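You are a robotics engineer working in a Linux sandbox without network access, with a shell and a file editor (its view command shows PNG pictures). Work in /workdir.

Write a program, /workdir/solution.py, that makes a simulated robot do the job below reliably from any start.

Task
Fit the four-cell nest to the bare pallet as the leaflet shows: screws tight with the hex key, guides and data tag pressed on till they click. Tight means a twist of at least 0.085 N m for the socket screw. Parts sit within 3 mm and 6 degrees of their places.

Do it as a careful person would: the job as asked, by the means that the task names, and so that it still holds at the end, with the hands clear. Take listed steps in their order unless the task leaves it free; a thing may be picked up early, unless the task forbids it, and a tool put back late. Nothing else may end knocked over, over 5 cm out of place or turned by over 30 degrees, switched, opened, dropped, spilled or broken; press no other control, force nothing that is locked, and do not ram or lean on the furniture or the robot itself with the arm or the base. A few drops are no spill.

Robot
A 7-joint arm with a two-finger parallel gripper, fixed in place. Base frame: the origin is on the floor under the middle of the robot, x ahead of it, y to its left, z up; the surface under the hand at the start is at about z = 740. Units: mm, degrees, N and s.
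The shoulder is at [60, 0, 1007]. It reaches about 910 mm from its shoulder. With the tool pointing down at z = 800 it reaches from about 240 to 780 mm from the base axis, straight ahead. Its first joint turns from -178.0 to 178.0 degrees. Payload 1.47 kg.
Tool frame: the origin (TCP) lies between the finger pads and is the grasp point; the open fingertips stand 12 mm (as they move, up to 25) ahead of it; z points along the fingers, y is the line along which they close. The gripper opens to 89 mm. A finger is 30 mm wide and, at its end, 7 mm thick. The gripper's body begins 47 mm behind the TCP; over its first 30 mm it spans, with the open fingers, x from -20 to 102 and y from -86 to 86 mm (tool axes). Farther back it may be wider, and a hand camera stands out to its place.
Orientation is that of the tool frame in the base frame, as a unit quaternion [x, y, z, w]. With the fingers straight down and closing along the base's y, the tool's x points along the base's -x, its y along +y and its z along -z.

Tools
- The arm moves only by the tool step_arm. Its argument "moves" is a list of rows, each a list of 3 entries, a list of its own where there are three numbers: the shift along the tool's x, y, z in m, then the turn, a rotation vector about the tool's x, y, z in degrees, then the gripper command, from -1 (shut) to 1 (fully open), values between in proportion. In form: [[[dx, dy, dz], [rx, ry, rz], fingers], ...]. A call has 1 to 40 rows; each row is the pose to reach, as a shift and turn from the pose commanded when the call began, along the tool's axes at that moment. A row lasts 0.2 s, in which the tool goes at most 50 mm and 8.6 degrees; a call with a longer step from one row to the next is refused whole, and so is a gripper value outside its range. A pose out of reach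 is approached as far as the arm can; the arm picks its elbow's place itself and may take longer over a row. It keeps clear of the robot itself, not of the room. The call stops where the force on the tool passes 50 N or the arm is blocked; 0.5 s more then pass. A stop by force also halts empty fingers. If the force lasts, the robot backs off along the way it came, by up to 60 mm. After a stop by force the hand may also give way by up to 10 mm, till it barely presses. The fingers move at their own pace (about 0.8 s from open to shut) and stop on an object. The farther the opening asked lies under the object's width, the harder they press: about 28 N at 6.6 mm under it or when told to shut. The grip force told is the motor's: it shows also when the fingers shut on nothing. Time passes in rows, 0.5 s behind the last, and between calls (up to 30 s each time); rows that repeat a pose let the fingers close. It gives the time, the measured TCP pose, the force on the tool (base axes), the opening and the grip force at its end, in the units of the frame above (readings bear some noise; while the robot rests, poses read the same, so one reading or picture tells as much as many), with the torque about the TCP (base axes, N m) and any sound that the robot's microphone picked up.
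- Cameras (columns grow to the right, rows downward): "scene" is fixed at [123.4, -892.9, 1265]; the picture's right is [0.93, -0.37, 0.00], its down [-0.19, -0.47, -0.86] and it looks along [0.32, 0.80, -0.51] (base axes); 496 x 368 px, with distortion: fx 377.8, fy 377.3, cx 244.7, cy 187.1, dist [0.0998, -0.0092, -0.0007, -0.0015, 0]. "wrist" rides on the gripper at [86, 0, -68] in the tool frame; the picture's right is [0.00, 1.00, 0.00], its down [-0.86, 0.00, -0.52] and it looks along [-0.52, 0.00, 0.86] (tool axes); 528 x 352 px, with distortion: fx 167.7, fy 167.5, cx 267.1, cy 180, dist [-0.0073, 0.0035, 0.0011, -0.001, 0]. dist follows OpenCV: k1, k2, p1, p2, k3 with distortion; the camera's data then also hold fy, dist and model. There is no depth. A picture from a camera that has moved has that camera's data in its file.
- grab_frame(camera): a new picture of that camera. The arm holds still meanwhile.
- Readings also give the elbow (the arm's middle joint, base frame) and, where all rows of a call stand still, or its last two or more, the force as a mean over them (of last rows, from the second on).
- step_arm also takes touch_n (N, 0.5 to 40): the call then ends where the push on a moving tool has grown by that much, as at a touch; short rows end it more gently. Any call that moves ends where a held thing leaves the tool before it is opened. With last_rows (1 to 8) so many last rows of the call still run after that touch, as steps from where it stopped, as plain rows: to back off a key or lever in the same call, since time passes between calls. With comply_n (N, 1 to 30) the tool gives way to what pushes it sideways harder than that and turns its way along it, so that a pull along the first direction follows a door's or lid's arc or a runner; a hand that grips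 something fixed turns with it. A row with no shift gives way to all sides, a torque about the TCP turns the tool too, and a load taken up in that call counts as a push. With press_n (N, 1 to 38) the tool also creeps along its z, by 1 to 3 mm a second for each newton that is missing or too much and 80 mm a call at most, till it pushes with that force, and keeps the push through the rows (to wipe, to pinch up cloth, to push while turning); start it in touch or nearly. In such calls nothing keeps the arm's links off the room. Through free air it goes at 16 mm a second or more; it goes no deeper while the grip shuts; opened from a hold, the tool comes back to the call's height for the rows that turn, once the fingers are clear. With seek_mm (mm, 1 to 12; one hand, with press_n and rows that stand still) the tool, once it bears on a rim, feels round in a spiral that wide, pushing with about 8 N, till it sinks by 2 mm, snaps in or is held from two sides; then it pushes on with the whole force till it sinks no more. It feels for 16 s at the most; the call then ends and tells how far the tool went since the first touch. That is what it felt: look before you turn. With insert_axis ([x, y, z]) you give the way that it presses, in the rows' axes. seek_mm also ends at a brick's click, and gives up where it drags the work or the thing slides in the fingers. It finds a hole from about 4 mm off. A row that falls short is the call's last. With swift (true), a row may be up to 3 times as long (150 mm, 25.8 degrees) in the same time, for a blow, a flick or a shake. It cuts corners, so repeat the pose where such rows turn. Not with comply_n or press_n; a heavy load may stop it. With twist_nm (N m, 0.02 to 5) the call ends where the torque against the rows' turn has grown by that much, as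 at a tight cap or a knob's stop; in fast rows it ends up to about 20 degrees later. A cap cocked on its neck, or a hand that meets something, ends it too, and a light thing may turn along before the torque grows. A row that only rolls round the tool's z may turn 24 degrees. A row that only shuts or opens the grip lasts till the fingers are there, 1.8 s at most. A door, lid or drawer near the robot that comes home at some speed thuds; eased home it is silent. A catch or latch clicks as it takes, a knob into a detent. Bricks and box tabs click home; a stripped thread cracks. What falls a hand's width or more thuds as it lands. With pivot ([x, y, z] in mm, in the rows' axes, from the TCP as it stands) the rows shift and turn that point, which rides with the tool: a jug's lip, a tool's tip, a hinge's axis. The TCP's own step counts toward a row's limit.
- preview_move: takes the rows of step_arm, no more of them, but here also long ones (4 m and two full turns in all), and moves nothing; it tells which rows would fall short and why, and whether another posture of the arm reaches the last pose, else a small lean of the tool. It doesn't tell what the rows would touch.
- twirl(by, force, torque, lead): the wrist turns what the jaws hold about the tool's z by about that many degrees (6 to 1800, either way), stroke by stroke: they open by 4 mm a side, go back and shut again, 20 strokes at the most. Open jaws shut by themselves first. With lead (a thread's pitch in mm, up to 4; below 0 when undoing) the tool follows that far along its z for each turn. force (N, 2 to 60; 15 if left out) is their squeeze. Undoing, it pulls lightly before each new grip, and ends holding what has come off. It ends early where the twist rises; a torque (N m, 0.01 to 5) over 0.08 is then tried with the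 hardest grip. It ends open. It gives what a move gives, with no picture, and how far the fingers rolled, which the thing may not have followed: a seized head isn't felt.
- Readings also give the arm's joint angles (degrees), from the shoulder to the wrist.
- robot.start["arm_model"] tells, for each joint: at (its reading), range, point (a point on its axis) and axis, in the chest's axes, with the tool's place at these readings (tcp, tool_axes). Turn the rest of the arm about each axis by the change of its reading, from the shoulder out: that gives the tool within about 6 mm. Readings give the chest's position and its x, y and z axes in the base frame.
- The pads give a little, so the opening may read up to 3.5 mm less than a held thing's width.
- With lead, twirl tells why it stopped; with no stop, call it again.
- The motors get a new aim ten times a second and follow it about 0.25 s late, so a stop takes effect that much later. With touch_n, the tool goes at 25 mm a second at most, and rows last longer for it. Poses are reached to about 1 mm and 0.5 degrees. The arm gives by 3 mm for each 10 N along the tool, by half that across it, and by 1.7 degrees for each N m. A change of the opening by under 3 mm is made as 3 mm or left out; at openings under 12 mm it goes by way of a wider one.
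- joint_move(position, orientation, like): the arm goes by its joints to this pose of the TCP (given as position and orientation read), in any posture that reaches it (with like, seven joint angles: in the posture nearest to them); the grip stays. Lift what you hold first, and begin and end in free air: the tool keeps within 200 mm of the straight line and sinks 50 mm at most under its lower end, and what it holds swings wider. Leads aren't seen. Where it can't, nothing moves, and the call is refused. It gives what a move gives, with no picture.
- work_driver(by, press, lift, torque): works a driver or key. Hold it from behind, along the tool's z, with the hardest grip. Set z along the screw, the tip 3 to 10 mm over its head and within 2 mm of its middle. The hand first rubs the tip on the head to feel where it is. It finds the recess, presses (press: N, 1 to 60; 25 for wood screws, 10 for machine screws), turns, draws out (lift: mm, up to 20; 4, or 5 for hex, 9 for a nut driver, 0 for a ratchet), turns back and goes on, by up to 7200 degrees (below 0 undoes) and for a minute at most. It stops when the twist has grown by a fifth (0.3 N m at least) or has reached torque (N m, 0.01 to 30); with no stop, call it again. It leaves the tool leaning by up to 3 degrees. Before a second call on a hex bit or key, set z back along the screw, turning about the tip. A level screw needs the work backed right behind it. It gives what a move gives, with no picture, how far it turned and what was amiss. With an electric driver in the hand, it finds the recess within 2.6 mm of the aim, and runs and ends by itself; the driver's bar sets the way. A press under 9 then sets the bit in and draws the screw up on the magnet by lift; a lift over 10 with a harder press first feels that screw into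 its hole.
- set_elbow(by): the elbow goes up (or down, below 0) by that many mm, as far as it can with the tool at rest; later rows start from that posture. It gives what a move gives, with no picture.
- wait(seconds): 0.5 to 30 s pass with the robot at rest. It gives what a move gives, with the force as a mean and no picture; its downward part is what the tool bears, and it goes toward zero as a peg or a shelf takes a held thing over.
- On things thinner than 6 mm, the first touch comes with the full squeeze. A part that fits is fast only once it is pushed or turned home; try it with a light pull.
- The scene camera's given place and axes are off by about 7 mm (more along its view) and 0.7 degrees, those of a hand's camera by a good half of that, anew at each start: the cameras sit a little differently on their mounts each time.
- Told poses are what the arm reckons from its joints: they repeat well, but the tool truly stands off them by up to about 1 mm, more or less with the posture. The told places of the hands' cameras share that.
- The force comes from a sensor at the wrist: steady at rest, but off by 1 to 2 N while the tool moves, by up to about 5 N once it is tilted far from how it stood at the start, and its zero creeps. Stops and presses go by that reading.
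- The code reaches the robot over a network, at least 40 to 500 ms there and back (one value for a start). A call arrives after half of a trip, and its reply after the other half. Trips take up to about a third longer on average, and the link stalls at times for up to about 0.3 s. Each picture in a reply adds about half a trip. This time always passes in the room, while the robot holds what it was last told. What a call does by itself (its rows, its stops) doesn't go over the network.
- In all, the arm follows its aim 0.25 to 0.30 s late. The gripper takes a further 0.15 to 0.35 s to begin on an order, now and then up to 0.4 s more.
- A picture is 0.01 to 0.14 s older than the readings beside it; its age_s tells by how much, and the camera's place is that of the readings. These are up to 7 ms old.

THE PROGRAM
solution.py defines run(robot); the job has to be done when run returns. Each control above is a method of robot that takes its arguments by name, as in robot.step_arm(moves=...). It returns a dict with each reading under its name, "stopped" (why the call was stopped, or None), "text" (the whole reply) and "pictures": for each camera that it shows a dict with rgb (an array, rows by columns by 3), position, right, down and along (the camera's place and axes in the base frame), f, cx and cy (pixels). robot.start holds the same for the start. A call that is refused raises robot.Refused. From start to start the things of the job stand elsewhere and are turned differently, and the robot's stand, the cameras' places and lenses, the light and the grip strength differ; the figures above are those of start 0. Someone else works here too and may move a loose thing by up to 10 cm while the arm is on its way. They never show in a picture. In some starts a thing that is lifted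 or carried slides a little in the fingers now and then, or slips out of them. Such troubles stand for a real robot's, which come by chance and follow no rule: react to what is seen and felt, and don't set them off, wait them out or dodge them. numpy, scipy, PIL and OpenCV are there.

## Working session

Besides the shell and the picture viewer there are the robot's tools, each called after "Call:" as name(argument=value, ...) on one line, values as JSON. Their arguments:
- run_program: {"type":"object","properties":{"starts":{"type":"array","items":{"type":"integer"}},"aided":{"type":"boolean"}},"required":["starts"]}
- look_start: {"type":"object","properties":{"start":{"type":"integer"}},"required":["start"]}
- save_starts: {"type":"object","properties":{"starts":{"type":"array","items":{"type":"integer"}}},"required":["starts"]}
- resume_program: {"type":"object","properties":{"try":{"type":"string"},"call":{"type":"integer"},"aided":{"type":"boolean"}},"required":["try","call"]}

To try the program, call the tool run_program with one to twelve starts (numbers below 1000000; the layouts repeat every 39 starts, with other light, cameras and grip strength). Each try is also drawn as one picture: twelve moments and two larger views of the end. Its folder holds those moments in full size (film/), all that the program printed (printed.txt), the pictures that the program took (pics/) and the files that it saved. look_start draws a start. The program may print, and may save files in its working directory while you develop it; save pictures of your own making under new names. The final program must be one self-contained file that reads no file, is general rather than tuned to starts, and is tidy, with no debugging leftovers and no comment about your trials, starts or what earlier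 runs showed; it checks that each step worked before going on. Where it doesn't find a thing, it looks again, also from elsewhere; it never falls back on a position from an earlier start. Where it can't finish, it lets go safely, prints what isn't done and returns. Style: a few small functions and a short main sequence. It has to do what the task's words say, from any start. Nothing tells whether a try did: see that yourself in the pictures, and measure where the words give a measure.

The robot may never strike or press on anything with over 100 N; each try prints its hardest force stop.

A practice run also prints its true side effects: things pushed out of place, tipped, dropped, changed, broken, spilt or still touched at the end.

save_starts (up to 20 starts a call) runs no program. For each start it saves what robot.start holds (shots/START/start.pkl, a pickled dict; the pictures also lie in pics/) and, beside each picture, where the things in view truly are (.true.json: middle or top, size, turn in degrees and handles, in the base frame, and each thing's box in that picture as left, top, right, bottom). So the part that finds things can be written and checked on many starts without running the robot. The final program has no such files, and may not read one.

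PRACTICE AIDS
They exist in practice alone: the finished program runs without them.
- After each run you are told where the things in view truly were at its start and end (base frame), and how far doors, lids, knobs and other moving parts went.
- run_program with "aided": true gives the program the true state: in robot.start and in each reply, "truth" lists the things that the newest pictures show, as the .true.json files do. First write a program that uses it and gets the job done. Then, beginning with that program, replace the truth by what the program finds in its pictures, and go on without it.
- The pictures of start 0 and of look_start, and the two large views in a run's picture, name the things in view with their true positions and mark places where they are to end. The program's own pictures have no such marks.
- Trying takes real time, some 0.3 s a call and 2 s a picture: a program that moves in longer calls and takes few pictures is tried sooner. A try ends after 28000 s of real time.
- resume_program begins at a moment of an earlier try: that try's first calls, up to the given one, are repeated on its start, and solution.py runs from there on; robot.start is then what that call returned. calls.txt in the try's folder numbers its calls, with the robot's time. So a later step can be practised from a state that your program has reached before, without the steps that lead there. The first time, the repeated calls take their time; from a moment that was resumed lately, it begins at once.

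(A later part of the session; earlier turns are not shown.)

```bash
cd /workdir && cat src/a_geometry.py src/b_models.py src/c_kinematics.py src/d_camera.py
```

```text
"""Fit the four-cell nest to the bare pallet.

The hand camera is calibrated on the pallet's holes and finds the loose parts. Each part is
grasped so that one turn of the hand brings it to its place; where that is not possible it is
first laid down in a better pose. Lengths are in mm, angles in degrees, poses are 4 x 4 matrices
in the robot's base frame.
"""
import contextlib
import itertools
from dataclasses import dataclass

import cv2
import numpy as np
from scipy.optimize import least_squares
from scipy.spatial.transform import Rotation

X, Y, Z = np.eye(3)


class Trouble(Exception):
    """A step did not work; it may be tried again."""


class Stuck(Exception):
    """A step cannot be done."""


# ---------------------------------------------------------------- geometry

def pose(place=(0, 0, 0), axes=None):
    T = np.eye(4)
    T[:3, 3] = place
    if axes is not None:
        T[:3, :3] = axes
    return T


def turn(rotvec):
    return pose(axes=Rotation.from_rotvec(rotvec, degrees=True).as_matrix())


def nudged(T, step):
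    """T shifted by step[:3] and turned about its own origin by step[3:], in base axes."""
    return pose(T[:3, 3] + step[:3], turn(step[3:6])[:3, :3] @ T[:3, :3])


def raised(T, height):
    return pose((0, 0, height)) @ T


def backed(tool, length):
    """The tool pose moved as nearly upwards as the fingers can slide along what is between them."""
    across = tool[..., :3, 1]
    moved = tool.copy()
    moved[..., :3, 3] += length * unit(Z - across * across[..., 2:])
    return moved


def apply(T, points):
    return np.asarray(points, float) @ T[:3, :3].T + T[:3, 3]


def inverse(T):
    return np.linalg.inv(T)


def unit(v):
    return v / np.linalg.norm(v, axis=-1, keepdims=True)


def distance(a, b):
    return np.linalg.norm(np.subtract(a, b), axis=-1)


def heading(v):
    return np.degrees(np.arctan2(v[..., 1], v[..., 0]))


def angle_between(a, b):
    return np.degrees(np.arccos(np.clip(np.sum(a * b, axis=-1), -1, 1)))


def wrapped(angle):
    return (angle + 180) % 360 - 180


def rotation_between(A, B):
    """The rotation vector, in A's axes, that turns pose A's axes into pose B's."""
    return Rotation.from_matrix(A[:3, :3].T @ B[:3, :3]).as_rotvec(degrees=True)


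def tool_axes(side, tilt=0.0):
    """Fingers down, the camera towards the heading `side`, leaning towards the camera by `tilt`."""
    return turn(Z * side) @ pose(axes=np.diag([1.0, -1.0, -1.0])) @ turn(-Y * tilt)


@dataclass
class Boxes:
    """Oriented boxes: poses (..., n, 4, 4) and half sizes (n, 3)."""
    poses: np.ndarray
    halves: np.ndarray

    @staticmethod
    def of(*extents):
        """From (x0, x1, y0, y1, z0, z1) extents."""
        limits = np.array(extents, float).reshape(-1, 3, 2)
        poses = np.array([pose(middle) for middle in limits.mean(2)]).reshape(-1, 4, 4)
        return Boxes(poses, np.abs(limits[..., 1] - limits[..., 0]) / 2)

    def __add__(self, other):
        return Boxes(np.concatenate([self.poses, other.poses]), np.concatenate([self.halves, other.halves]))

    def at(self, T):
        return Boxes(T[..., None, :, :] @ self.poses, self.halves)

    def grown(self, by):
        return Boxes(self.poses, self.halves + by)

    def above(self, height):
        """Those of the boxes that stand higher."""
        higher = self.poses[:, 2, 3] + np.sum(np.abs(self.poses[:, 2, :3]) * self.halves, 1) > height
        return Boxes(self.poses[higher], self.halves[higher])

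    def gap(self, fixed, enough=30.0):
        """Clearance to the fixed boxes, by separating axes, for each leading index of the poses."""
        lead, count = self.poses.shape[:-3], len(self.halves)
        if len(self.poses) > 150 and lead:
            return np.concatenate([Boxes(self.poses[i:i + 150], self.halves).gap(fixed, enough)
                                   for i in range(0, len(self.poses), 150)])
        poses = self.poses.reshape(-1, 4, 4)
        halves = np.tile(self.halves, (len(poses) // count, 1))
        offsets = np.einsum('abj,bjk->abk', poses[:, None, :3, 3] - fixed.poses[:, :3, 3], fixed.poses[:, :3, :3])
        outside = np.linalg.norm(np.maximum(np.abs(offsets) - fixed.halves, 0), axis=2)
        a, b = np.nonzero(outside - np.linalg.norm(halves, axis=1)[:, None] < enough)
        R = fixed.poses[b, :3, :3].transpose(0, 2, 1) @ poses[a, :3, :3]
        t, ha, hb, Q = offsets[a, b], halves[a], fixed.halves[b], np.abs(R)
        gaps = np.maximum((np.abs(t) - hb - np.einsum('nij,nj->ni', Q, ha)).max(1),
                          (np.abs(np.einsum('ni,nij->nj', t, R)) - ha - np.einsum('ni,nij->nj', hb, Q)).max(1))
        for i, j in itertools.product(range(3), repeat=2):
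            k, l, m, n = (i + 1) % 3, (i + 2) % 3, (j + 1) % 3, (j + 2) % 3
            apart = (np.abs(t[:, l] * R[:, k, j] - t[:, k] * R[:, l, j]) - hb[:, k] * Q[:, l, j]
                     - hb[:, l] * Q[:, k, j] - ha[:, m] * Q[:, i, n] - ha[:, n] * Q[:, i, m])
            norm = np.sqrt(np.maximum(1 - R[:, i, j] ** 2, 1e-9))
            gaps = np.where(norm > 0.05, np.maximum(gaps, apart / norm), gaps)
        least = np.full(len(poses) // count, enough)
        np.minimum.at(least, a // count, gaps)
        return least.reshape(lead)

    def top(self, points):
        """The height of the highest box under each point; the boxes are taken as level."""
        heights = np.full(points.shape[:-1], -np.inf)
        for T, half in zip(self.poses, self.halves):
            inside = (np.abs((points - T[:3, 3])[..., :2] @ T[:2, :2]) <= half[:2]).all(-1)
            heights[inside] = np.maximum(heights[inside], T[2, 3] + half[2])
        return heights

    def ray_hits(self, eye, ends):
        """For each ray from eye to an end: the fraction of its length at which it meets a box."""
        start = np.einsum('bj,bjk->bk', eye - self.poses[:, :3, 3], self.poses[:, :3, :3])
        way = np.einsum('nj,bjk->nbk', ends - eye, self.poses[:, :3, :3])
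        way = np.where(np.abs(way) < 1e-9, 1e-9, way)
        one, other = (-self.halves - start) / way, (self.halves - start) / way
        enter, leave = np.minimum(one, other).max(2), np.maximum(one, other).min(2)
        return np.where((enter < leave) & (enter > 0), enter, np.inf).min(1, initial=np.inf)


# ---------------------------------------------------------------- the hand

FULL_OPENING = 88.9
PAD_HALF_WIDTH = 15.2


def fingertip(opening):
    """How far the fingertips stand ahead of the TCP; they swing on 55 mm links."""
    return np.sqrt(55.0 ** 2 - (opening / 2 - 9) ** 2) - 29.9


def finger_boxes(narrow, wide=None):
    """The room that the fingers take while they move between two openings."""
    wide = narrow if wide is None else wide
    tip = max(fingertip(narrow), fingertip(wide))
    back = min(fingertip(narrow), fingertip(wide))
    extents = []
    for s in (-1, 1):
        extents += [(-PAD_HALF_WIDTH, PAD_HALF_WIDTH, s * narrow / 2, s * (wide / 2 + 7), back - 40, tip),
                    (-11, 11, s * narrow / 2, s * (wide / 2 + 13), back - 40, tip - 8),
                    (-15, 15, s * narrow / 2, s * (wide / 2 + 22), back - 55, tip - 38),
                    (-8, 8, s * 20, s * (wide / 2 + 43), -100, tip - 50)]
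    return Boxes.of(*extents)


PALM = Boxes.of((-23, 23, -52, 52, -75, -46), (-31, 31, -52, 52, -115, -75))
HAND_BODY = (PALM + Boxes.of((-39, 39, -52, 52, -150, -115), (-50, 50, -50, 50, -290, -150),
                             (-57, -30, -22, 22, -118, -79))
             + Boxes.of((-13, 13, -20, 20, -13, 13), (-70, 0, -8, 8, -7, 7)).at(pose((89, 0, -80)) @ turn(-Y * 31)))


def hand_boxes(narrow, wide=None):
    return finger_boxes(narrow, wide) + HAND_BODY


# ---------------------------------------------------------------- the station

# Pallet frame: origin in the middle of its top, x towards the coding holes, the 4 CELLS hole at -y.
BENCH_TOP = 740.0
PALLET_HEIGHT = 30.0
RAIL_HEIGHT = 22.0
SCREW_HOLES = [(108, 45), (-108, 45), (108, -45), (-108, -45)]
POST_HOLES = [(71, 45), (-71, 45), (71, -45), (-71, -45)]
RAIL_PLACES = [(0, 45), (0, -45)]
GUIDE_PLACES = [(0, 85.5), (0, -85.5)]
FOUR_CELL_HOLE = (180, -40)
TAG_STUD = (-180, 0)
PALLET_DOTS = np.array([(x, y, 0, 3) for x, y in SCREW_HOLES] + [(180, y, 0, 4) for y in (-40, 0, 40)], float)
PALLET_BODY = Boxes.of((-219, 219, -120, 120, -30, 0), (-223, 223, -124, 124, -30, -14))
PALLET_PINS = Boxes.of(*[(x - r, x + r, y - r, y + r, 0, top) for x, y, r, top in
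                         [(x, y, 4, 12) for x in (-30, 30) for _, y in RAIL_PLACES]
                         + [(x, y, 3, 10) for x in (-18, 18) for _, y in GUIDE_PLACES] + [(*TAG_STUD, 4, 8)]])

# Rack frame: origin on the bench under the key's stand, axes like the pallet's.
RACK_DOTS = np.array([(x, y, 18, r) for x in (-100, -55) for y, r in ((25, 4.2), (-20, 4.2), (-65, 3.1), (-110, 3.1))]
                     + [(0, -100, 18, 4.2)], float)
RACK_BODY = Boxes.of((-130, 40, -140, 55, 0, 4), (-117.5, -37.5, -127.5, 42.5, 0, 18),
                     (-15, 15, -115, -85, 0, 18), (-15, 15, -15, 15, 0, 40))
KEY_STAND = pose((0, 0, 56)) @ turn(Z * 90)
STAND_DEPTH = 36.0


# Leaflet frame: origin in the middle of the board's lower edge, y backwards.
LEAFLET_BOXES = (Boxes.of((-213, 213, -3, 8, 0, 300)).at(turn(-X * 26.8))
                 + Boxes.of((-213, 213, 0, 196, 0, 6), (-213, 213, 70, 196, 0, 130)))


# ---------------------------------------------------------------- the parts

def block(*profile):
    """The corners of a body with the given (half length, half width, z) sections."""
    return np.array([(s * x, t * y, z) for x, y, z in profile for s in (-1, 1) for t in (-1, 1)], float)


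def turned(*profile):
    """Points on a round body with the given (radius, z) corners."""
    angles = np.radians(np.arange(0, 360, 15))
    return np.array([(r * np.cos(a), r * np.sin(a), z) for r, z in profile for a in angles])


@dataclass(eq=False)
class Kind:
    """A kind of part. Its frame has the origin in the middle, and z up when it is fitted."""
    name: str
    solids: list            # convex pieces
    shown: int              # so many of the pieces have the kind's colour
    colour: object          # a range of hues, BLACK or BEIGE
    mix: tuple              # weights of red, green and blue that make it stand out
    rests: list             # turns that lay it down stably
    seat: float             # the middle's height over the face that it is fitted on
    is_round: bool = True

    def __post_init__(self):
        self.points = np.vstack(self.solids)
        self.boxes = Boxes.of(*[np.c_[s.min(0), s.max(0)].ravel() for s in self.solids])
        self.size = np.ptp(self.points, axis=0).max()

    def laid(self, turns):
        """Its poses on a level at height zero, for the given turns."""
        return [raised(T, -apply(T, self.points)[:, 2].min()) for T in map(turn, turns)]


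BLACK, BEIGE = 'black', 'beige'
UPRIGHT, LYING, ON_END, INVERTED = 0 * X, 90 * X, 90 * Y, 180 * X
RAIL = Kind('rail', [block((122, 14, -11), (122, 14, 11))], 1, BEIGE, (3.5, 0, -3.5), [UPRIGHT, LYING], 11, False)
GUIDE = Kind('side guide', [block((32, 9, -20), (32, 9, 16), (28.3, 5.3, 20))], 1, (97, 112), (-1, 0, 1), [UPRIGHT, LYING, ON_END], 20, False)
TAG = Kind('data tag', [turned((15.5, -8), (16, -7), (16, 6.5), (14.5, 8))], 1, (11, 22), (1, 0, -1), [UPRIGHT, LYING], 8)
PEG = Kind('coding peg', [turned((10, -7), (10, 15), (7.3, 19)), turned((4, -19), (4, -7))], 1, (23, 33), (0, 1, -1),
           [UPRIGHT, LYING, INVERTED], 7)
POST = Kind('stop post', [turned((7.3, -5.5), (8, -4.5), (8, 11.3), (5.7, 16)), turned((4, -16), (4, -6))], 1, (34, 52), (0, 1, -1),
            [UPRIGHT, LYING, INVERTED], 4)
SCREW = Kind('screw', [turned((5, 11), (5, 17)), turned((2.4, -17), (3, -16), (3, 11))], 2, BLACK, (-0.3, -0.4, -0.3),
             [85.5 * X, INVERTED], -11)
KEY = Kind('hex key', [block((36, 5.5, 34), (32.5, 9, 34), (36, 5.5, 49.5), (32.5, 9, 49.5), (33.5, 3, 52), (30, 6.5, 52)),
                       turned((2.0, -52), (2.6, -51), (2.6, 34))], 1, (166, 184), (1, -1, 0), [86 * X, 68 * Y], 52, False)
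KEY_SHAFT = Kind('shaft', KEY.solids[1:], 1, BLACK, SCREW.mix, [], 52)
KEY_TIP = (0, 0, -52)
RAIL_DOTS = np.array([(s * x, 0, 11, r) for s in (-1, 1) for x, r in ((108, 3.3), (71, 4), (30, 4))], float)
FACE_DOTS = {RAIL: RAIL_DOTS[:, :3], GUIDE: np.array([(-18, 0, -20), (18, 0, -20)]), TAG: np.array([(0, 0, -8)])}


@dataclass(eq=False)
class Part:
    kind: Kind
    pose: np.ndarray
    match: float = 1.0      # how well the pictures agree with it, from 0 to 1

    @property
    def place(self):
        return self.pose[:3, 3]

    def boxes(self):
        return self.kind.boxes.at(self.pose)

    def is_upright_rail(self):
        return self.kind is RAIL and self.pose[2, 2] > 0.8

    def is_standing_key(self):
        return self.kind is KEY and self.pose[2, 2] > 0.95


# ---------------------------------------------------------------- kinematics

class Kinematics:
    """The arm's model, for many postures at once."""

    def __init__(self, start):
        model = start['arm_model']
        chest = pose(start['chest position'], np.array(start['chest axes']).T)
        self.zero = np.array(model['at'])
        self.limits = np.array(model['range']) + [4, -4]
        self.points = apply(chest, model['point'])
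        self.axes = unit(np.array(model['axis']) @ chest[:3, :3].T)
        self.tool = chest @ pose(model['tcp'], Rotation.from_matrix(np.array(model['tool_axes']).T).as_matrix())
        self.shoulder = self.points[1]

    def forward(self, q):
        """Tool poses, and a point on and the direction of each joint's axis."""
        T = np.tile(np.eye(4), (len(q), 1, 1))
        points, axes = [], []
        for i, (point, axis) in enumerate(zip(self.points, self.axes)):
            points.append(T[:, :3, :3] @ point + T[:, :3, 3])
            axes.append(T[:, :3, :3] @ axis)
            K = np.cross(np.eye(3), axis)
            angle = np.radians(q[:, i] - self.zero[i])[:, None, None]
            step = np.tile(np.eye(4), (len(q), 1, 1))
            step[:, :3, :3] += np.sin(angle) * K + (1 - np.cos(angle)) * (K @ K)
            step[:, :3, 3] = point - step[:, :3, :3] @ point
            T = T @ step
        return T @ self.tool, np.stack(points, 1), np.stack(axes, 1)

    def solve(self, goals, seeds=None):
        """Elbow-up postures for the goals, and their strain; it is infinite where out of reach."""
        goals = np.reshape(goals, (-1, 4, 4))
        if seeds is None:
            bearing = heading(goals[:, :3, 3] - 200 * goals[:, :3, 2] - self.shoulder)
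            seeds = np.tile([0.0, 10, 0, 110, 0, 60, 0], (len(goals), 1))
            seeds[:, 0], seeds[:, 6] = bearing, wrapped(bearing - heading(goals[:, :3, 1]) - 90)
        q = np.array(np.broadcast_to(seeds, (len(goals), 7)))
        for step in range(24):
            tool, points, axes = self.forward(q)
            spin = Rotation.from_matrix(goals[:, :3, :3] @ tool[:, :3, :3].transpose(0, 2, 1)).as_rotvec()
            error = np.hstack([goals[:, :3, 3] - tool[:, :3, 3], 250 * spin])
            J = np.concatenate([np.cross(axes, tool[:, None, :3, 3] - points), 250 * axes], 2).transpose(0, 2, 1)
            wish = -np.radians(q) * [0, 0, 0.3, 0, 0.05, 0, 0] * (step < 16)
            missing = error - np.einsum('nij,nj->ni', J, wish)
            damped = J @ J.transpose(0, 2, 1) + 100 * np.eye(6)
            change = wish + np.einsum('nij,ni->nj', J, np.linalg.solve(damped, missing[..., None])[..., 0])
            q += np.degrees(change / np.maximum(1, np.abs(change).max(1, keepdims=True) / 0.4))
            q[:, :6] = np.clip(q[:, :6], *self.limits[:6].T)
        q[:, 6] = wrapped(q[:, 6])
        room = np.minimum(q - self.limits[:, 0], self.limits[:, 1] - q).min(1)
        stretch = distance(points[:, 5], self.shoulder)
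        strain = np.maximum(0, 1 - room / 20) + np.maximum(0, (stretch - 590) / 40) + np.maximum(0, 1 - np.abs(q[:, 5]) / 15)
        return q, np.where((np.linalg.norm(error, axis=1) < 1) & (room >= 0) & (stretch < 641), strain, np.inf)

    def wrist_boxes(self, q):
        """Cubes round the wrist and the forearm."""
        points = self.forward(q)[1]
        poses = np.tile(np.eye(4), (len(q), 2, 1, 1))
        poses[:, 0, :3, 3] = points[:, 5]
        poses[:, 1, :3, 3] = 0.65 * points[:, 5] + 0.35 * points[:, 3]
        return Boxes(poses, np.full((2, 3), 55.0))


# ---------------------------------------------------------------- pictures

class View:
    """One picture of the hand camera, with the place that it was taken from."""

    def __init__(self, picture, opening, read_tool):
        self.rgb = picture['rgb'].astype(np.float32)
        self.smooth = cv2.GaussianBlur(self.rgb, (0, 0), 0.55)
        axes = np.array([picture['right'], picture['down'], picture['along']]).T
        self.told = self.camera = pose(picture['position'], Rotation.from_matrix(axes).as_matrix())
        self.focal = np.array([picture['f'], picture.get('fy', picture['f'])])
        self.centre = np.array([picture['cx'], picture['cy']])
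        self.distortion = np.array(picture.get('dist', np.zeros(5)), float)
        self.opening, self.read_tool = opening, read_tool
        self.tool = self.hand = None
        self.images = {}

    def locate(self, mount, correction):
        """Take the told mount of the camera and the correction to it into account."""
        self.camera = self.told @ correction
        self.tool = self.told @ inverse(mount)
        self.hand = (finger_boxes(self.opening) + PALM).grown(1.5).at(self.tool)
        return self

    @property
    def eye(self):
        return self.camera[:3, 3]

    def project(self, points, camera=None):
        camera = self.camera if camera is None else camera
        local = (points - camera[:3, 3]) @ camera[:3, :3]
        x, y = np.moveaxis(np.clip(local[..., :2] / np.maximum(local[..., 2:], 1e-3), -3, 3), -1, 0)
        k1, k2, p1, p2, k3 = self.distortion
        r = x * x + y * y
        gain = 1 + r * (k1 + r * (k2 + r * k3))
        bent = [x * gain + 2 * p1 * x * y + p2 * (r + 2 * x * x), y * gain + p1 * (r + 2 * y * y) + 2 * p2 * x * y]
        return np.stack(bent, -1) * self.focal + self.centre

    def rays(self, pixels):
        K = np.array([[self.focal[0], 0, self.centre[0]], [0, self.focal[1], self.centre[1]], [0, 0, 1]])
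        flat = cv2.undistortPoints(np.reshape(pixels, (-1, 1, 2)).astype(float), K, self.distortion)[:, 0]
        return unit(np.c_[flat, np.ones(len(flat))]) @ self.camera[:3, :3].T

    def on_level(self, pixels, height):
        rays = self.rays(pixels)
        return self.eye + rays * ((height - self.eye[2]) / np.minimum(rays[:, 2], -1e-3))[:, None]

    def shows(self, points, obstacles=None):
        """Which points are inside the picture, and hidden by neither the hand nor the obstacles."""
        pixels = self.project(points)
        inside = (pixels > 2).all(1) & (pixels < np.array(self.rgb.shape[1::-1]) - 3).all(1)
        blockers = self.hand if obstacles is None else self.hand + obstacles
        return inside & (blockers.ray_hits(self.eye, points) > 0.995)

    def image(self, mix):
        """A weighted sum of the colour channels."""
        if mix not in self.images:
            self.images[mix] = self.smooth @ np.float32(mix)
        return self.images[mix]

    def mask(self, colour):
        """Where the picture has the colour. Black and beige are judged against the rest of the picture."""
        if colour not in self.images:
            grey = self.image(GREY)
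            if colour == BLACK:
                found = grey < 0.55 * cv2.morphologyEx(grey, cv2.MORPH_CLOSE, np.ones((21, 21)))
            elif colour == BEIGE:
                warmth = np.log(self.smooth + 8) @ (1, 0, -1)
                found = (np.abs(warmth - np.median(warmth) - 0.23) < 0.12) & (grey > 70)
            else:
                hue, strength, light = cv2.split(cv2.cvtColor(self.smooth / 255, cv2.COLOR_RGB2HSV))
                found = ((hue / 2 - colour[0]) % 180 < colour[1] - colour[0] + 1) & (strength > 0.4) & (light > 0.15)
            self.images[colour] = np.pad(np.float32(found[1:-1, 1:-1]), 1)
        return self.images[colour]


GREY = (1 / 3, 1 / 3, 1 / 3)


def sample(image, pixels, method=cv2.INTER_LINEAR):
    """The image's values at a two-dimensional array of pixel positions."""
    return cv2.remap(image, pixels.astype(np.float32), None, method, borderMode=cv2.BORDER_REPLICATE)


def measure_dot(view, frame, dot, search):
    """The pixel at the middle of a dark hole that is expected at dot = (x, y, z, radius), or None."""
    radius, cell = dot[3], 0.4
    ticks = np.arange(-(search + radius + 4), search + radius + 4, cell)
    grid = np.stack([*np.meshgrid(ticks, ticks), np.zeros((len(ticks),) * 2)], -1)
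    patch = sample(view.image(GREY), view.project(apply(frame, grid + dot[:3])), cv2.INTER_CUBIC)
    smooth = cv2.GaussianBlur(patch, (0, 0), radius / 2 / cell)
    middle = grid.reshape(-1, 3)[np.where(distance(grid, 0) < search, smooth, np.inf).argmin()]
    for _ in range(3):
        r = distance(grid, middle)
        ring = (r > radius + 2.5) & (r < radius + 4)
        terms = grid + Z
        darkness = 1 - patch / np.maximum(terms @ np.linalg.lstsq(terms[ring], patch[ring], rcond=None)[0], 1)
        depth = np.percentile(darkness[r < radius], 80)
        if depth < 0.25 or darkness[ring].std() > 0.12 * depth:
            return None
        weight = np.clip((darkness / depth - 0.15) / 0.6, 0, 1) * (r < radius + 2.5)
        middle = np.tensordot(weight, grid, 2) / weight.sum()
    if abs(np.sqrt(weight.sum() / np.pi) * cell - radius) > 1.0:
        return None
    return view.project(apply(frame, dot[:3] + middle))


def measure_dots(view, frame, dots, search=3.0, obstacles=None):
    """The holes of a pattern that the view shows: their places in the frame, and their pixels."""
    shown = view.shows(apply(frame, dots[:, :3] + Z), obstacles)
    pairs = [(dot[:3], measure_dot(view, frame, dot, search)) for dot in dots[shown]]
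    pairs = [pair for pair in pairs if pair[1] is not None]
    return np.reshape([p[0] for p in pairs], (-1, 3)), np.reshape([p[1] for p in pairs], (-1, 2))


def dark_spots(view, height):
    """Places on a level where the picture has a small dark spot on a lighter ground."""
    grey = view.image(GREY)
    ground = cv2.morphologyEx(grey, cv2.MORPH_CLOSE, cv2.getStructuringElement(cv2.MORPH_ELLIPSE, (13, 13)))
    _, _, stats, middles = cv2.connectedComponentsWithStats(((grey < 0.7 * ground) & (ground > 70)).astype(np.uint8))
    middles = middles[1:][stats[1:, 2:4].max(1) < 16]
    if not len(middles):
        return np.zeros((0, 3))
    places = view.on_level(middles, height)
    return places[distance(places, view.eye) < 700]


def aligned(view, frame, dots, reach=25.0):
    """The frame, shifted so that as many of its holes as possible fall on the view's dark spots."""
    places = apply(frame, dots[:, :3])
    shifts = (dark_spots(view, places[0, 2])[:, None] - places).reshape(-1, 3)
    shifts = shifts[distance(shifts, 0) < reach]
    agree = distance(shifts[:, None], shifts) < 3.5
    if agree.sum(1).max(initial=0) < 3:
        return frame
    return pose(shifts[agree[agree.sum(1).argmax()]].mean(0)) @ frame


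def find_pattern(spots, dots, height, spare, tolerance=4.0):
    """The level frame, at that height, that lays the pattern on the spots with few holes to spare."""
    model, found = dots[:, 0] + 1j * dots[:, 1], spots[:, 0] + 1j * spots[:, 1]
    best, best_cost = None, np.inf
    pairs = sorted(itertools.combinations(range(len(model)), 2), key=lambda p: -abs(model[p[0]] - model[p[1]]))
    for i, j in pairs[:10]:
        spans = found[None] - found[:, None]
        a, b = np.nonzero(np.abs(np.abs(spans) / abs(model[j] - model[i]) - 1) < 0.04)
        laid = found[a, None] + (spans[a, b] / (model[j] - model[i]))[:, None] * (model - model[i])
        for guess in laid:
            misses = np.abs(guess[:, None] - found)
            near = misses.min(1) < tolerance
            cost = np.minimum(misses.min(1), tolerance).sum() + tolerance * (~near).sum()
            if (~near).sum() <= spare and cost < best_cost:
                best, best_cost = (model[near], found[misses.argmin(1)[near]]), cost
    if best is None:
        return None
    spin = np.angle(np.vdot(best[0] - best[0].mean(), best[1] - best[1].mean()))
    origin = best[1].mean() - np.exp(1j * spin) * best[0].mean()
    return pose((origin.real, origin.imag, height)) @ turn(Z * np.degrees(spin))
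```

```bash
cd /workdir && cat src/e_finding.py src/f_arm.py
```

```text
# ---------------------------------------------------------------- finding parts in pictures

CELL = 2.0
TUMBLES = Rotation.random(3000, random_state=0).as_matrix()
EDGE_BIAS = 0.25    # pixels by which blur makes a part look smaller


def yielding(shifts=(), turns=(), lever=0 * Z):
    """The stiffness of a part that can shift along some axes and turn about others, lever away from its middle."""
    motions = np.array([4 * np.r_[axis, 0, 0, 0] for axis in shifts]
                       + [7 * np.r_[np.radians(np.cross(lever, axis)), axis] for axis in turns])
    return inverse(motions.T @ motions + 1e-5 * np.eye(6))


FREE = yielding((X, Y, Z), (X, Y, Z))
RESTING = yielding((X, Y), (Z,))


def outline(view, kind, T, obstacles, count=48):
    """The visible points of the part's outline, and the outline's normals there in the picture."""
    hulls, points, normals = [], [], []
    for solid in kind.solids[:kind.shown]:
        corners = apply(T, solid)
        pixels = np.float32(view.project(corners))
        order = cv2.convexHull(pixels, returnPoints=False)[:, 0]
        after = np.roll(order, -1)
        sides = pixels[after] - pixels[order]
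        ends = np.cumsum(distance(sides, 0) + 1e-6)
        along = (np.arange(count) + 0.5) / count * ends[-1]
        i = np.searchsorted(ends, along)
        back = ((ends[i] - along) / (distance(sides[i], 0) + 1e-6))[:, None]
        points.append(back * corners[order[i]] + (1 - back) * corners[after[i]])
        normals.append(unit(sides[i] + 1e-9) @ [[0, -1], [1, 0]])
        hulls.append(pixels[order])
    points, normals = np.vstack(points), np.vstack(normals)
    keep = view.shows(points + 1.5 * unit(view.eye - T[:3, 3]) + Z, obstacles)
    if len(hulls) > 1:
        beside = view.project(points) + normals
        keep &= [all(cv2.pointPolygonTest(hull, tuple(p), False) < 0 for hull in hulls) for p in beside]
    return points[keep], normals[keep]


def edges(view, kind, T, obstacles, reach):
    """Along the outline: how it moves with the pose, how far off the picture's edge is, and how clear that is."""
    points, normals = outline(view, kind, T, obstacles)
    if kind is KEY_SHAFT and len(points) < 16:
        points, normals = outline(view, kind, T, obstacles, 200)
    if len(points) < 12:
        return np.zeros((0, 6)), np.zeros(0), np.zeros(0), np.zeros(0)
    pixels = view.project(points)
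    slopes = np.stack([np.sum((view.project(points + axis) - pixels) * normals, 1) for axis in (X, Y, Z)], 1)
    scale = np.median(distance(slopes, 0))
    span = max(2.0, reach * scale)
    steps = np.arange(-np.ceil(span) - 2, np.ceil(span) + 2.1, 0.5)
    profile = sample(view.smooth, pixels[:, None] + steps[:, None] * normals[:, None], cv2.INTER_CUBIC).clip(0)
    likeness = np.log(profile + 8) @ kind.mix
    leaves = np.clip((likeness[:, :-6] - likeness[:, 6:] - 0.1) / 0.25, 0, 1)
    change, steps = distance(profile[:, 2:-4], profile[:, 4:-2]), steps[3:-3] + EDGE_BIAS
    best = (leaves * change * np.exp(-0.5 * (steps / span) ** 2))[:, 1:-1].argmax(1) + 1
    before, peak, after = (change[np.arange(len(best)), best + k] for k in (-1, 0, 1))
    offsets = steps[best] + np.clip(0.25 * (before - after) / np.minimum(before - 2 * peak + after, -1e-9), -0.5, 0.5)
    clear = leaves[np.arange(len(best)), best]
    motion = np.hstack([slopes, np.radians(np.cross(points - T[:3, 3], slopes))])
    return motion, offsets, clear, np.exp(-(offsets / (0.5 + 0.7 * scale)) ** 2)


def fit_outline(kind, T, views, obstacles, stiffness, reaches=(6, 4, 3, 2, 1.5)):
    """The part whose outline lies best on the pictures' edges, starting from the pose T."""
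    for reach in reaches:
        found = [edges(view, kind, T, obstacles, reach) for view in views]
        if kind is KEY:
            handle = Boxes(KEY.boxes.poses[:1], KEY.boxes.halves[:1]).at(T)
            found += [edges(view, KEY_SHAFT, T, obstacles + handle, reach) for view in views]
        motion, offsets, clear, near = map(np.concatenate, zip(*found))
        step = np.zeros(6)
        for _ in range(3):
            weighted = motion.T * (clear / (1 + ((offsets - motion @ step) / (0.4 * reach)) ** 2))
            step = np.linalg.solve(weighted @ motion + stiffness, weighted @ offsets)
        T = nudged(T, step)
    return Part(kind, T, np.sum(clear * near) / (len(near) + 6))


def best_views(views, kind, T, obstacles, count=4):
    """The views that show most of the part from nearest by."""
    worth = [len(outline(view, kind, T, obstacles)[0]) / distance(view.eye, T[:3, 3]) for view in views]
    return [views[i] for i in np.argsort(worth)[::-1][:count]]


def agreement(kind, views, points, obstacles):
    """For a map of points: the share of the views that see the kind's colour there."""
    votes = np.array([sample(view.mask(kind.colour), view.project(points)) for view in views])
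    likely = votes.sum(0) > 0.5
    shown = np.array([view.shows(points[likely], obstacles) for view in views])
    share = np.zeros(likely.shape, np.float32)
    share[likely] = (votes[:, likely] * shown).sum(0) / (shown.sum(0) + 0.3)
    return share


def footprint(kind, T):
    """A filter that answers 1 to the part's shape from above, and less to larger shapes."""
    middle = int(kind.size * 0.7 / CELL) + 5
    inside = np.zeros((2 * middle + 1,) * 2, np.uint8)
    for solid in kind.solids[:kind.shown]:
        corners = apply(T, solid)[:, :2]
        corners = ((corners - unit(corners - corners.mean(0))) / CELL + middle) * 16
        cv2.fillConvexPoly(inside, cv2.convexHull(np.int32(corners)), 1, shift=4)
    ring = cv2.dilate(inside, np.ones((7, 7))) - cv2.dilate(inside, np.ones((3, 3)))
    return np.float32(inside / inside.sum() - 0.6 * ring / ring.sum())


def grounded(part, supports, obstacles):
    """The part, without any match where it would hang in the air or be sunk into its support."""
    may_be_in_hole = part.pose[2, 2] > 0.85
    points = apply(part.pose, part.kind.solids[0] if may_be_in_hole else part.kind.points)
    sunk = (supports.grown([-2.5, -2.5, 0]).top(points) - points[:, 2]).max()
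    slack = 4.0 * (part.kind is KEY)
    possible = sunk < 2.5 + slack and part.boxes().gap(obstacles) < 3.5 + slack
    return Part(part.kind, raised(part.pose, max(0.0, sunk - slack)), part.match * possible)


def right_way_up(part, views, obstacles):
    """A part whose outline is much the same upside down, turned as the dark holes in one of its faces show."""
    patch = np.array([[(x, y, 0) for x in np.linspace(-1, 1, 7)] for y in np.linspace(-1, 1, 7)])

    def darkness(T):
        total = 0.0
        for view, dot in itertools.product(views, FACE_DOTS.get(part.kind, [])):
            middle, normal = apply(T, dot), T[:3, 2] * np.sign(dot[2])
            facing = normal @ unit(view.eye - middle)
            if facing > 0.15 and view.shows(middle[None] + normal, obstacles)[0]:
                hole, face = (sample(view.image(GREY), view.project(apply(T, dot + reach * patch))) for reach in (3, 8))
                total += facing * (0.8 - np.percentile(hole, 15) / max(np.median(face), 1))
        return total

    flipped = part.pose @ turn(INVERTED)
    return Part(part.kind, flipped, part.match) if darkness(flipped) > darkness(part.pose) + 0.03 else part


def settle(kind, guesses, views, supports, obstacles):
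    """The best fit from resting poses; a leaning pose is taken only where it is clearly better."""
    views = best_views(views, kind, guesses[0], obstacles)
    fits = sorted((fit_outline(kind, T, views, obstacles, RESTING) for T in guesses), key=lambda part: -part.match)
    if fits[0].match > 0.3 and len(views) > 1:
        for part in fits[:2]:
            fits.append(fit_outline(kind, part.pose, views, obstacles, FREE, (4, 3, 2, 1.5, 1.5)))
            fits[-1].match -= 0.06
    return right_way_up(max((grounded(part, supports, obstacles) for part in fits), key=lambda part: part.match), views, obstacles)


def bridging(T, obstacles):
    """A rail's level pose T, pitched and raised so that it rests on whatever is under it."""
    along, slopes = np.linspace(-120, 120, 61), np.linspace(-0.4, 0.4, 81)
    heights = obstacles.top(T[:3, 3] + np.outer(along, T[:3, 0]))
    lifts = (heights - np.outer(slopes, along)).max(1)
    i = (lifts + np.abs(slopes)).argmin()
    pitch = np.cross(T[:3, 0], Z) * np.degrees(np.arctan(slopes[i]))
    return nudged(T, np.r_[0, 0, lifts[i] - apply(T, RAIL.points)[:, 2].min(), pitch])


def find_resting(kind, count, views, ground, supports, obstacles):
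    """Parts of a kind that rest on the ground, a map of points in rows along y and columns along x."""
    frame = turn(Z * heading(ground[0, 1] - ground[0, 0]))
    share = agreement(kind, views, ground + Z * (4 if kind is SCREW else 13), obstacles)
    yaws = range(0, 180, 3) if kind is RAIL else range(0, 360, 15)
    laid = [[turn(Z * yaw) @ rest for yaw in ([0] if kind.is_round and abs(rest[2, 2]) > 0.9 else yaws)] for rest in kind.laid(kind.rests)]
    answers = [np.array([cv2.filter2D(share, -1, footprint(kind, T)) for T in poses]) for poses in laid]
    best = np.max([answer.max(0) for answer in answers], 0)
    parts = []
    for _ in range(count + 8):
        if best.max() < 0.3 or sum(part.match > 0.65 for part in parts) >= count:
            break
        away = distance(ground[..., :2], ground.reshape(-1, 3)[best.argmax(), :2])
        near = away < 0.4 * kind.size
        guesses = []
        for poses, answer in zip(laid, answers):
            i, j = np.unravel_index(answer[:, near].argmax(), (len(poses), near.sum()))
            guess, reverse = (pose(ground[near][j]) @ frame @ poses[k] for k in (i, i - len(poses) // 2))
            guesses += [bridging(guess, obstacles)] if kind is RAIL else [guess, reverse][:len(poses)]
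        part = settle(kind, guesses, views, supports, obstacles)
        best[away < 0.3 * kind.size] = 0
        if part.match > 0.45 and all(part.boxes().gap(other.boxes()) > -4 for other in parts):
            parts.append(part)
            covered = cv2.convexHull(np.int32(apply(inverse(pose(ground[0, 0]) @ frame) @ part.pose, kind.points)[:, :2] / CELL))
            covered = cv2.dilate(cv2.fillConvexPoly(np.zeros(best.shape), covered, 1), np.ones((5, 5))) > 0
            for answer in answers + [best]:
                answer[..., covered] = 0
    return parts


def sightings(kind, views):
    """Places where lines of sight to patches of the kind's colour meet."""
    lines, places = [], [np.zeros((0, 3))]
    for view in views:
        _, _, stats, middles = cv2.connectedComponentsWithStats(np.uint8(view.mask(kind.colour)))
        lines.append((view.eye, view.rays(middles[stats[:, 4] > 30])))
    for (eye, ours), (other_eye, theirs) in itertools.combinations(lines, 2):
        normals = np.cross(ours[:, None], theirs)
        spread = distance(normals, 0) + 1e-9
        along = np.sum(np.cross(other_eye - eye, theirs) * normals, -1) / spread ** 2
        meet = (np.abs(normals @ (other_eye - eye)) < 6 * spread) & (spread > 0.2) & (np.abs(along - 250) < 200)
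        places.append((eye + along[..., None] * ours[:, None])[meet])
    return np.vstack(places)


def attitudes(kind, place, views, obstacles):
    """Poses at any angle that cover the patches of colour round a place, the best first, and the share covered."""
    coloured = np.vstack(kind.solids[:kind.shown])
    middle = coloured.mean(0)
    probes = [(kind.colour, 0.75 * (coloured[::len(coloured) // 40 + 1] - middle))]
    if kind is KEY:
        probes.append((BLACK, np.linspace(KEY_TIP, 25 * Z, 12) - middle))
    cover = 0
    for colour, points in probes:
        points = place + points @ TUMBLES.transpose(0, 2, 1)
        cover += np.mean([sample(cv2.blur(view.mask(colour), (3, 3)), view.project(points)) for view in views], (0, 2))
    best = cover.argsort()[::-1][:60]
    return [pose(place, R) @ pose(-middle) for R in TUMBLES[best]], cover.max() / len(probes)


def find_leaning(kind, known, views, ground, supports, obstacles):
    """Parts of a kind that lie at any angle, away from the known ones."""
    places = sightings(kind, views)
    places = places[[distance(ground[::8, ::8], place).min() < 100 for place in places]]
    places = places[np.abs(places[:, 2] - supports.top(places) - 45) < 50]
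    places = places[agreement(kind, views, places[None], obstacles)[0] > 0.6] if len(places) else places
    found, parts = [], []
    for place in places:
        if all(distance(place, other) > 5 for other in [part.place for part in known] + [other for other, *_ in found]):
            near = [view for view in sorted(views, key=lambda view: distance(view.eye, place))
                    if view.shows(place[None] + 3 * Z, obstacles)[0]][:3]
            if len(near) > 1 and len(found) < 40:
                found.append((place, near, *attitudes(kind, place, near, obstacles)))
    for _, near, poses, cover in sorted(found, key=lambda entry: -entry[3])[:4]:
        guesses = []
        for T in poses if cover > 0.55 else []:
            if all(T[:3, 2] @ other[:3, 2] < 0.9 or not kind.is_round and abs(T[:3, 0] @ other[:3, 0]) < 0.85 for other in guesses):
                guesses.append(T)
        fits = [fit_outline(kind, T, near, obstacles, FREE, (8, 6, 4, 3, 2, 1.5)) for T in guesses[:7]]
        parts += [right_way_up(grounded(Part(kind, part.pose, part.match - 0.1), supports, obstacles), near, obstacles) for part in fits]
    return parts


def find_coloured(kind, count, views, ground, supports, obstacles):
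    """The count best parts of a kind, at most."""
    parts = find_resting(kind, count, views, ground, supports, obstacles)
    sure = [part for part in parts if part.match > 0.7]
    if len(sure) < count and kind is not RAIL:
        parts += find_leaning(kind, sure, views, ground, supports, obstacles)
    best = []
    for part in sorted(parts, key=lambda part: -part.match):
        if part.match > 0.45 and all(part.boxes().gap(other.boxes()) > -4 for other in best):
            best.append(part)
    return best[:count]


def fit_rail(T, views, obstacles):
    """The rail whose holes lie best on those in the pictures, starting from the pose T."""
    for search in (8.0, 3.0):
        seen = [(view, *measure_dots(view, T, RAIL_DOTS, search, obstacles)) for view in views]

        def misfit(step):
            errors = [(view.project(apply(nudged(T, step), points)) - pixels).ravel() for view, points, pixels in seen]
            return np.concatenate(errors + [step * [0.01, 0.01, 0.1, 0.3, 0.3, 0.01]])

        fit = least_squares(misfit, np.zeros(6), loss='soft_l1', f_scale=0.4)
        T = nudged(T, fit.x)
    holes = {tuple(point) for _, points, _ in seen for point in points}
    return Part(RAIL, T, len(holes) / 6 * (np.median(np.abs(fit.fun)) < 0.7))


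def find_rails(known, views, levels, obstacles):
    """The rails, other than the known ones, that lie on one of the levels."""
    rails = list(known)
    for level, view in itertools.product(levels, views):
        spots = dark_spots(view, level + RAIL_HEIGHT)
        while len(rails) < len(RAIL_PLACES):
            for rail in rails:
                spots = spots[np.abs(apply(inverse(rail.pose), spots)[:, :2] / [130, 20]).max(1) > 1]
            T = find_pattern(spots, RAIL_DOTS, level + RAIL.seat, spare=1, tolerance=2.5)
            rail = None if T is None else fit_rail(T, best_views(views, RAIL, T, obstacles), obstacles)
            if rail is None or rail.match < 0.8 or any(rail.boxes().gap(other.boxes()) < -3 for other in rails):
                break
            rails.append(rail)
    return rails[len(known):]


def find_leaflet(views, ground):
    """The leaflet's pose, from where its lower edge ends the green mat."""
    green = np.zeros(ground.shape[:2], np.float32)
    for view in views:
        light = view.image(GREY)
        mat = np.pad(np.float32((view.image((-1, 1, 0)) > 0.13 * light) & (light > 40))[1:-1, 1:-1], 1)
        green = np.maximum(green, sample(mat, view.project(ground)))
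    middle = 130
    x, y = np.meshgrid(*[np.arange(-middle, middle + 1) * CELL] * 2)
    best = (0, None)
    for yaw in np.arange(-25, 25.1, 0.5):
        along, back = np.moveaxis(np.stack([x, y], -1) @ turn(Z * yaw)[:2, :2], -1, 0)
        depth = np.minimum(210 - np.abs(along), back)
        rim = np.float32(-np.sign(depth) * (np.abs(depth) < 10) * (back < 60))
        answer = cv2.filter2D(green, -1, 2 * rim / np.abs(rim).sum())
        if answer.max() > best[0]:
            place = ground.reshape(-1, 3)[answer.argmax()]
            best = (answer.max(), pose(place) @ turn(Z * (yaw + heading(ground[0, 1] - ground[0, 0]))))
    return best[1] if best[0] > 0.55 else None


# ---------------------------------------------------------------- moving the arm

GIVE = 0.3      # mm by which the arm gives to each newton along the tool
DETOURS = [apply(turn(Z * side), (aside, 0, up)) for up in (50, 110, 180, 260)
           for aside, side in [(0, 0)] + [(up * 0.7, side) for side in range(0, 360, 60)]]


class Dropped(Trouble):
    """The held thing has left the fingers."""


class Refused(Trouble):
    """The robot would not make a move."""


class Arm:
    """The robot, moved by poses in the base frame."""

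    def __init__(self, robot):
        self.robot = robot
        self.model = Kinematics(robot.start)
        self.clicks = 0
        self.take(robot.start)
        self.aim = self.tool
        self.opening = FULL_OPENING
        self.load = None        # the held part, with its pose in the tool's frame
        self.held_width = 0.0
        self.mount = inverse(self.tool) @ View(robot.start['pictures']['wrist'], self.width, self.tool).told
        self.correction = np.eye(4)

    def take(self, reply):
        self.tool = pose(reply['position'], Rotation.from_quat(reply['orientation']).as_matrix())
        self.joints = np.array(reply['joint angles'], float)
        self.width = reply['width']
        self.force = np.array(reply['wrist_force'], float)
        self.twist = reply['moment'][2]
        self.clicks += any(line.startswith('heard') and ('snap' in line or 'click' in line) for line in reply['text'].split('\n'))
        return reply['stopped']

    def call(self, control, **arguments):
        """Run one of the robot's controls; returns why it stopped, or None."""
        try:
            stopped = self.take(getattr(self.robot, control)(**arguments))
        except self.robot.Refused as refusal:
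            raise Refused(f'{control} was refused: {refusal}') from None
        if stopped:
            self.aim = self.tool
        if self.load is not None and (self.width < 1.5 or 'left the tool' in str(stopped)):
            self.load = None
            raise Dropped('it slipped out of the fingers')
        return stopped

    def row(self, goal):
        return [(apply(inverse(self.aim), goal[:3, 3]) / 1000).tolist(), rotation_between(self.aim, goal).tolist(),
                float(np.clip(2 * self.opening / FULL_OPENING - 1, -1, 1))]

    def rows(self, goals, stride):
        rows, last = [], self.aim
        for goal in goals:
            spin = rotation_between(last, goal)
            count = int(max(distance(goal[:3, 3], last[:3, 3]) / stride, np.linalg.norm(spin) / 8)) + 1
            for part in np.arange(1, count + 1) / count:
                place = last[:3, 3] + part * (goal[:3, 3] - last[:3, 3])
                rows.append(self.row(pose(place, (last @ turn(spin * part))[:3, :3])))
            last = goal
        return rows

    def move(self, *goals, stride=40.0, touch=None):
        """Go through the goals on straight lines. Returns False where it stopped at a touch."""
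        rows = self.rows(goals, stride)
        self.aim = goals[-1]
        stopped = self.call('step_arm', moves=rows, **({'touch_n': touch} if touch else {}))
        if stopped and 'as much as was asked' not in stopped:
            raise Trouble(f'the arm stopped: {stopped}')
        return not stopped

    def away(self, tool, height):
        """The pose from which the hand comes down to the tool pose, and to which it leaves it."""
        return backed(tool, height) if self.load is None else raised(tool, height)

    def rise(self, height, stride=40.0):
        self.move(self.away(self.aim, height), stride=stride)

    def grip(self, opening):
        self.opening = opening
        self.call('step_arm', moves=[self.row(self.aim)])

    def press(self, force, seconds=1.0, **options):
        self.rub([self.aim] * round(seconds * 5), force, **options)

    def rub(self, tools, force, **options):
        """Go through the tool poses, one a row, while pushing straight down with a force."""
        stopped = self.call('step_arm', moves=[self.row(tool) for tool in tools], press_n=force,
                            insert_axis=(-Z @ self.aim[:3, :3]).tolist(), **options)
        if stopped or 'seek_mm' in options:
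            self.aim = self.tool
        else:
            self.aim = raised(tools[-1], self.tool[2, 3] - GIVE * force - tools[-1][2, 3])
        return stopped

    def look(self):
        picture = self.robot.grab_frame(camera='wrist')['pictures']['wrist']
        return View(picture, self.width, self.tool).locate(self.mount, self.correction)

    def body(self):
        hand = hand_boxes(self.width)
        return hand if self.load is None else hand + self.load.boxes()

    def clearance(self, q, obstacles):
        """How far hand, load and wrist keep from the obstacles in each posture."""
        return np.minimum(self.body().at(self.model.forward(q)[0]).gap(obstacles),
                          self.model.wrist_boxes(q).gap(obstacles))

    def free_above(self, tool, joints, obstacles):
        """How far above the tool pose the hand has room to swing, and the posture there."""
        heights = np.arange(0, 121, 10.0)
        q, strain = self.model.solve([self.away(tool, height) for height in heights], joints)
        q[0], strain[0] = joints, 0
        room = self.clearance(q, obstacles)
        open_way = np.logical_and.accumulate(np.isfinite(strain) & (room > min(room[0], 2) - 1))
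        i = np.where(open_way, np.minimum(room, 12) - heights / 100, -np.inf).argmax()
        return heights[i], q[i]

    def route(self, joints, obstacles):
        """Postures that lead to the given one, round the obstacles."""
        ends = np.array([self.joints, joints])
        margin = min(16.0, self.clearance(ends, obstacles).min() - 3)

        def is_clear(a, b):
            return self.clearance(np.linspace(a, b, int(np.abs(b - a).max() / 3) + 4), obstacles).min() >= margin

        if is_clear(*ends):
            return [joints]
        detours = []
        for end, tool in zip(ends, self.model.forward(ends)[0]):
            q, strain = self.model.solve([pose(shift) @ tool for shift in DETOURS], end)
            detours.append([(0, end)] + [(np.linalg.norm(shift) + 40 * cost, stop) for shift, stop, cost
                                         in zip(DETOURS, q, strain) if np.isfinite(cost) and is_clear(end, stop)])
        for (first, a), (second, b) in sorted(itertools.product(*detours), key=lambda way: way[0][0] + way[1][0])[:300]:
            if is_clear(a, b):
                return [stop for length, stop in ((first, a), (second, b)) if length] + [joints]
        raise Trouble('there is no clear way')

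    def swing(self, joints, goal=None):
        """Go by the joints, in halves where the tool would swing far out or sink."""
        tools = self.model.forward(np.linspace(self.joints, joints, 13))[0]
        places = tools[:, :3, 3]
        if (distance(places, np.linspace(places[0], places[-1], 13)).max() > 120
                or places[:, 2].min() < places[[0, -1], 2].min() - 30):
            self.swing((self.joints + joints) / 2)
            return self.swing(joints, goal)
        self.aim = tools[-1] if goal is None else goal
        try:
            stopped = self.call('joint_move', position=self.aim[:3, 3].tolist(), like=joints.tolist(),
                                orientation=Rotation.from_matrix(self.aim[:3, :3]).as_quat().tolist())
        except Refused:
            self.aim = self.tool
            if np.abs(joints - self.joints).max() < 20:
                raise
            self.swing((self.joints + joints) / 2)
            return self.swing(joints, goal)
        if stopped:
            raise Trouble(f'the arm stopped: {stopped}')

    def travel(self, goal, obstacles, joints=None):
        if joints is None:
            (joints,), (strain,) = self.model.solve(goal)
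            if not np.isfinite(strain):
                raise Trouble('the pose is out of reach')
        departure, _ = self.free_above(self.aim, self.joints, obstacles)
        if departure > 0:
            self.rise(departure, stride=20)
        arrival, joints = self.free_above(goal, joints, obstacles)
        *over, _ = self.route(joints, obstacles)
        for stop in over:
            self.swing(stop)
        self.swing(joints, self.away(goal, arrival))
        if arrival > 0:
            self.move(goal, stride=20)
```

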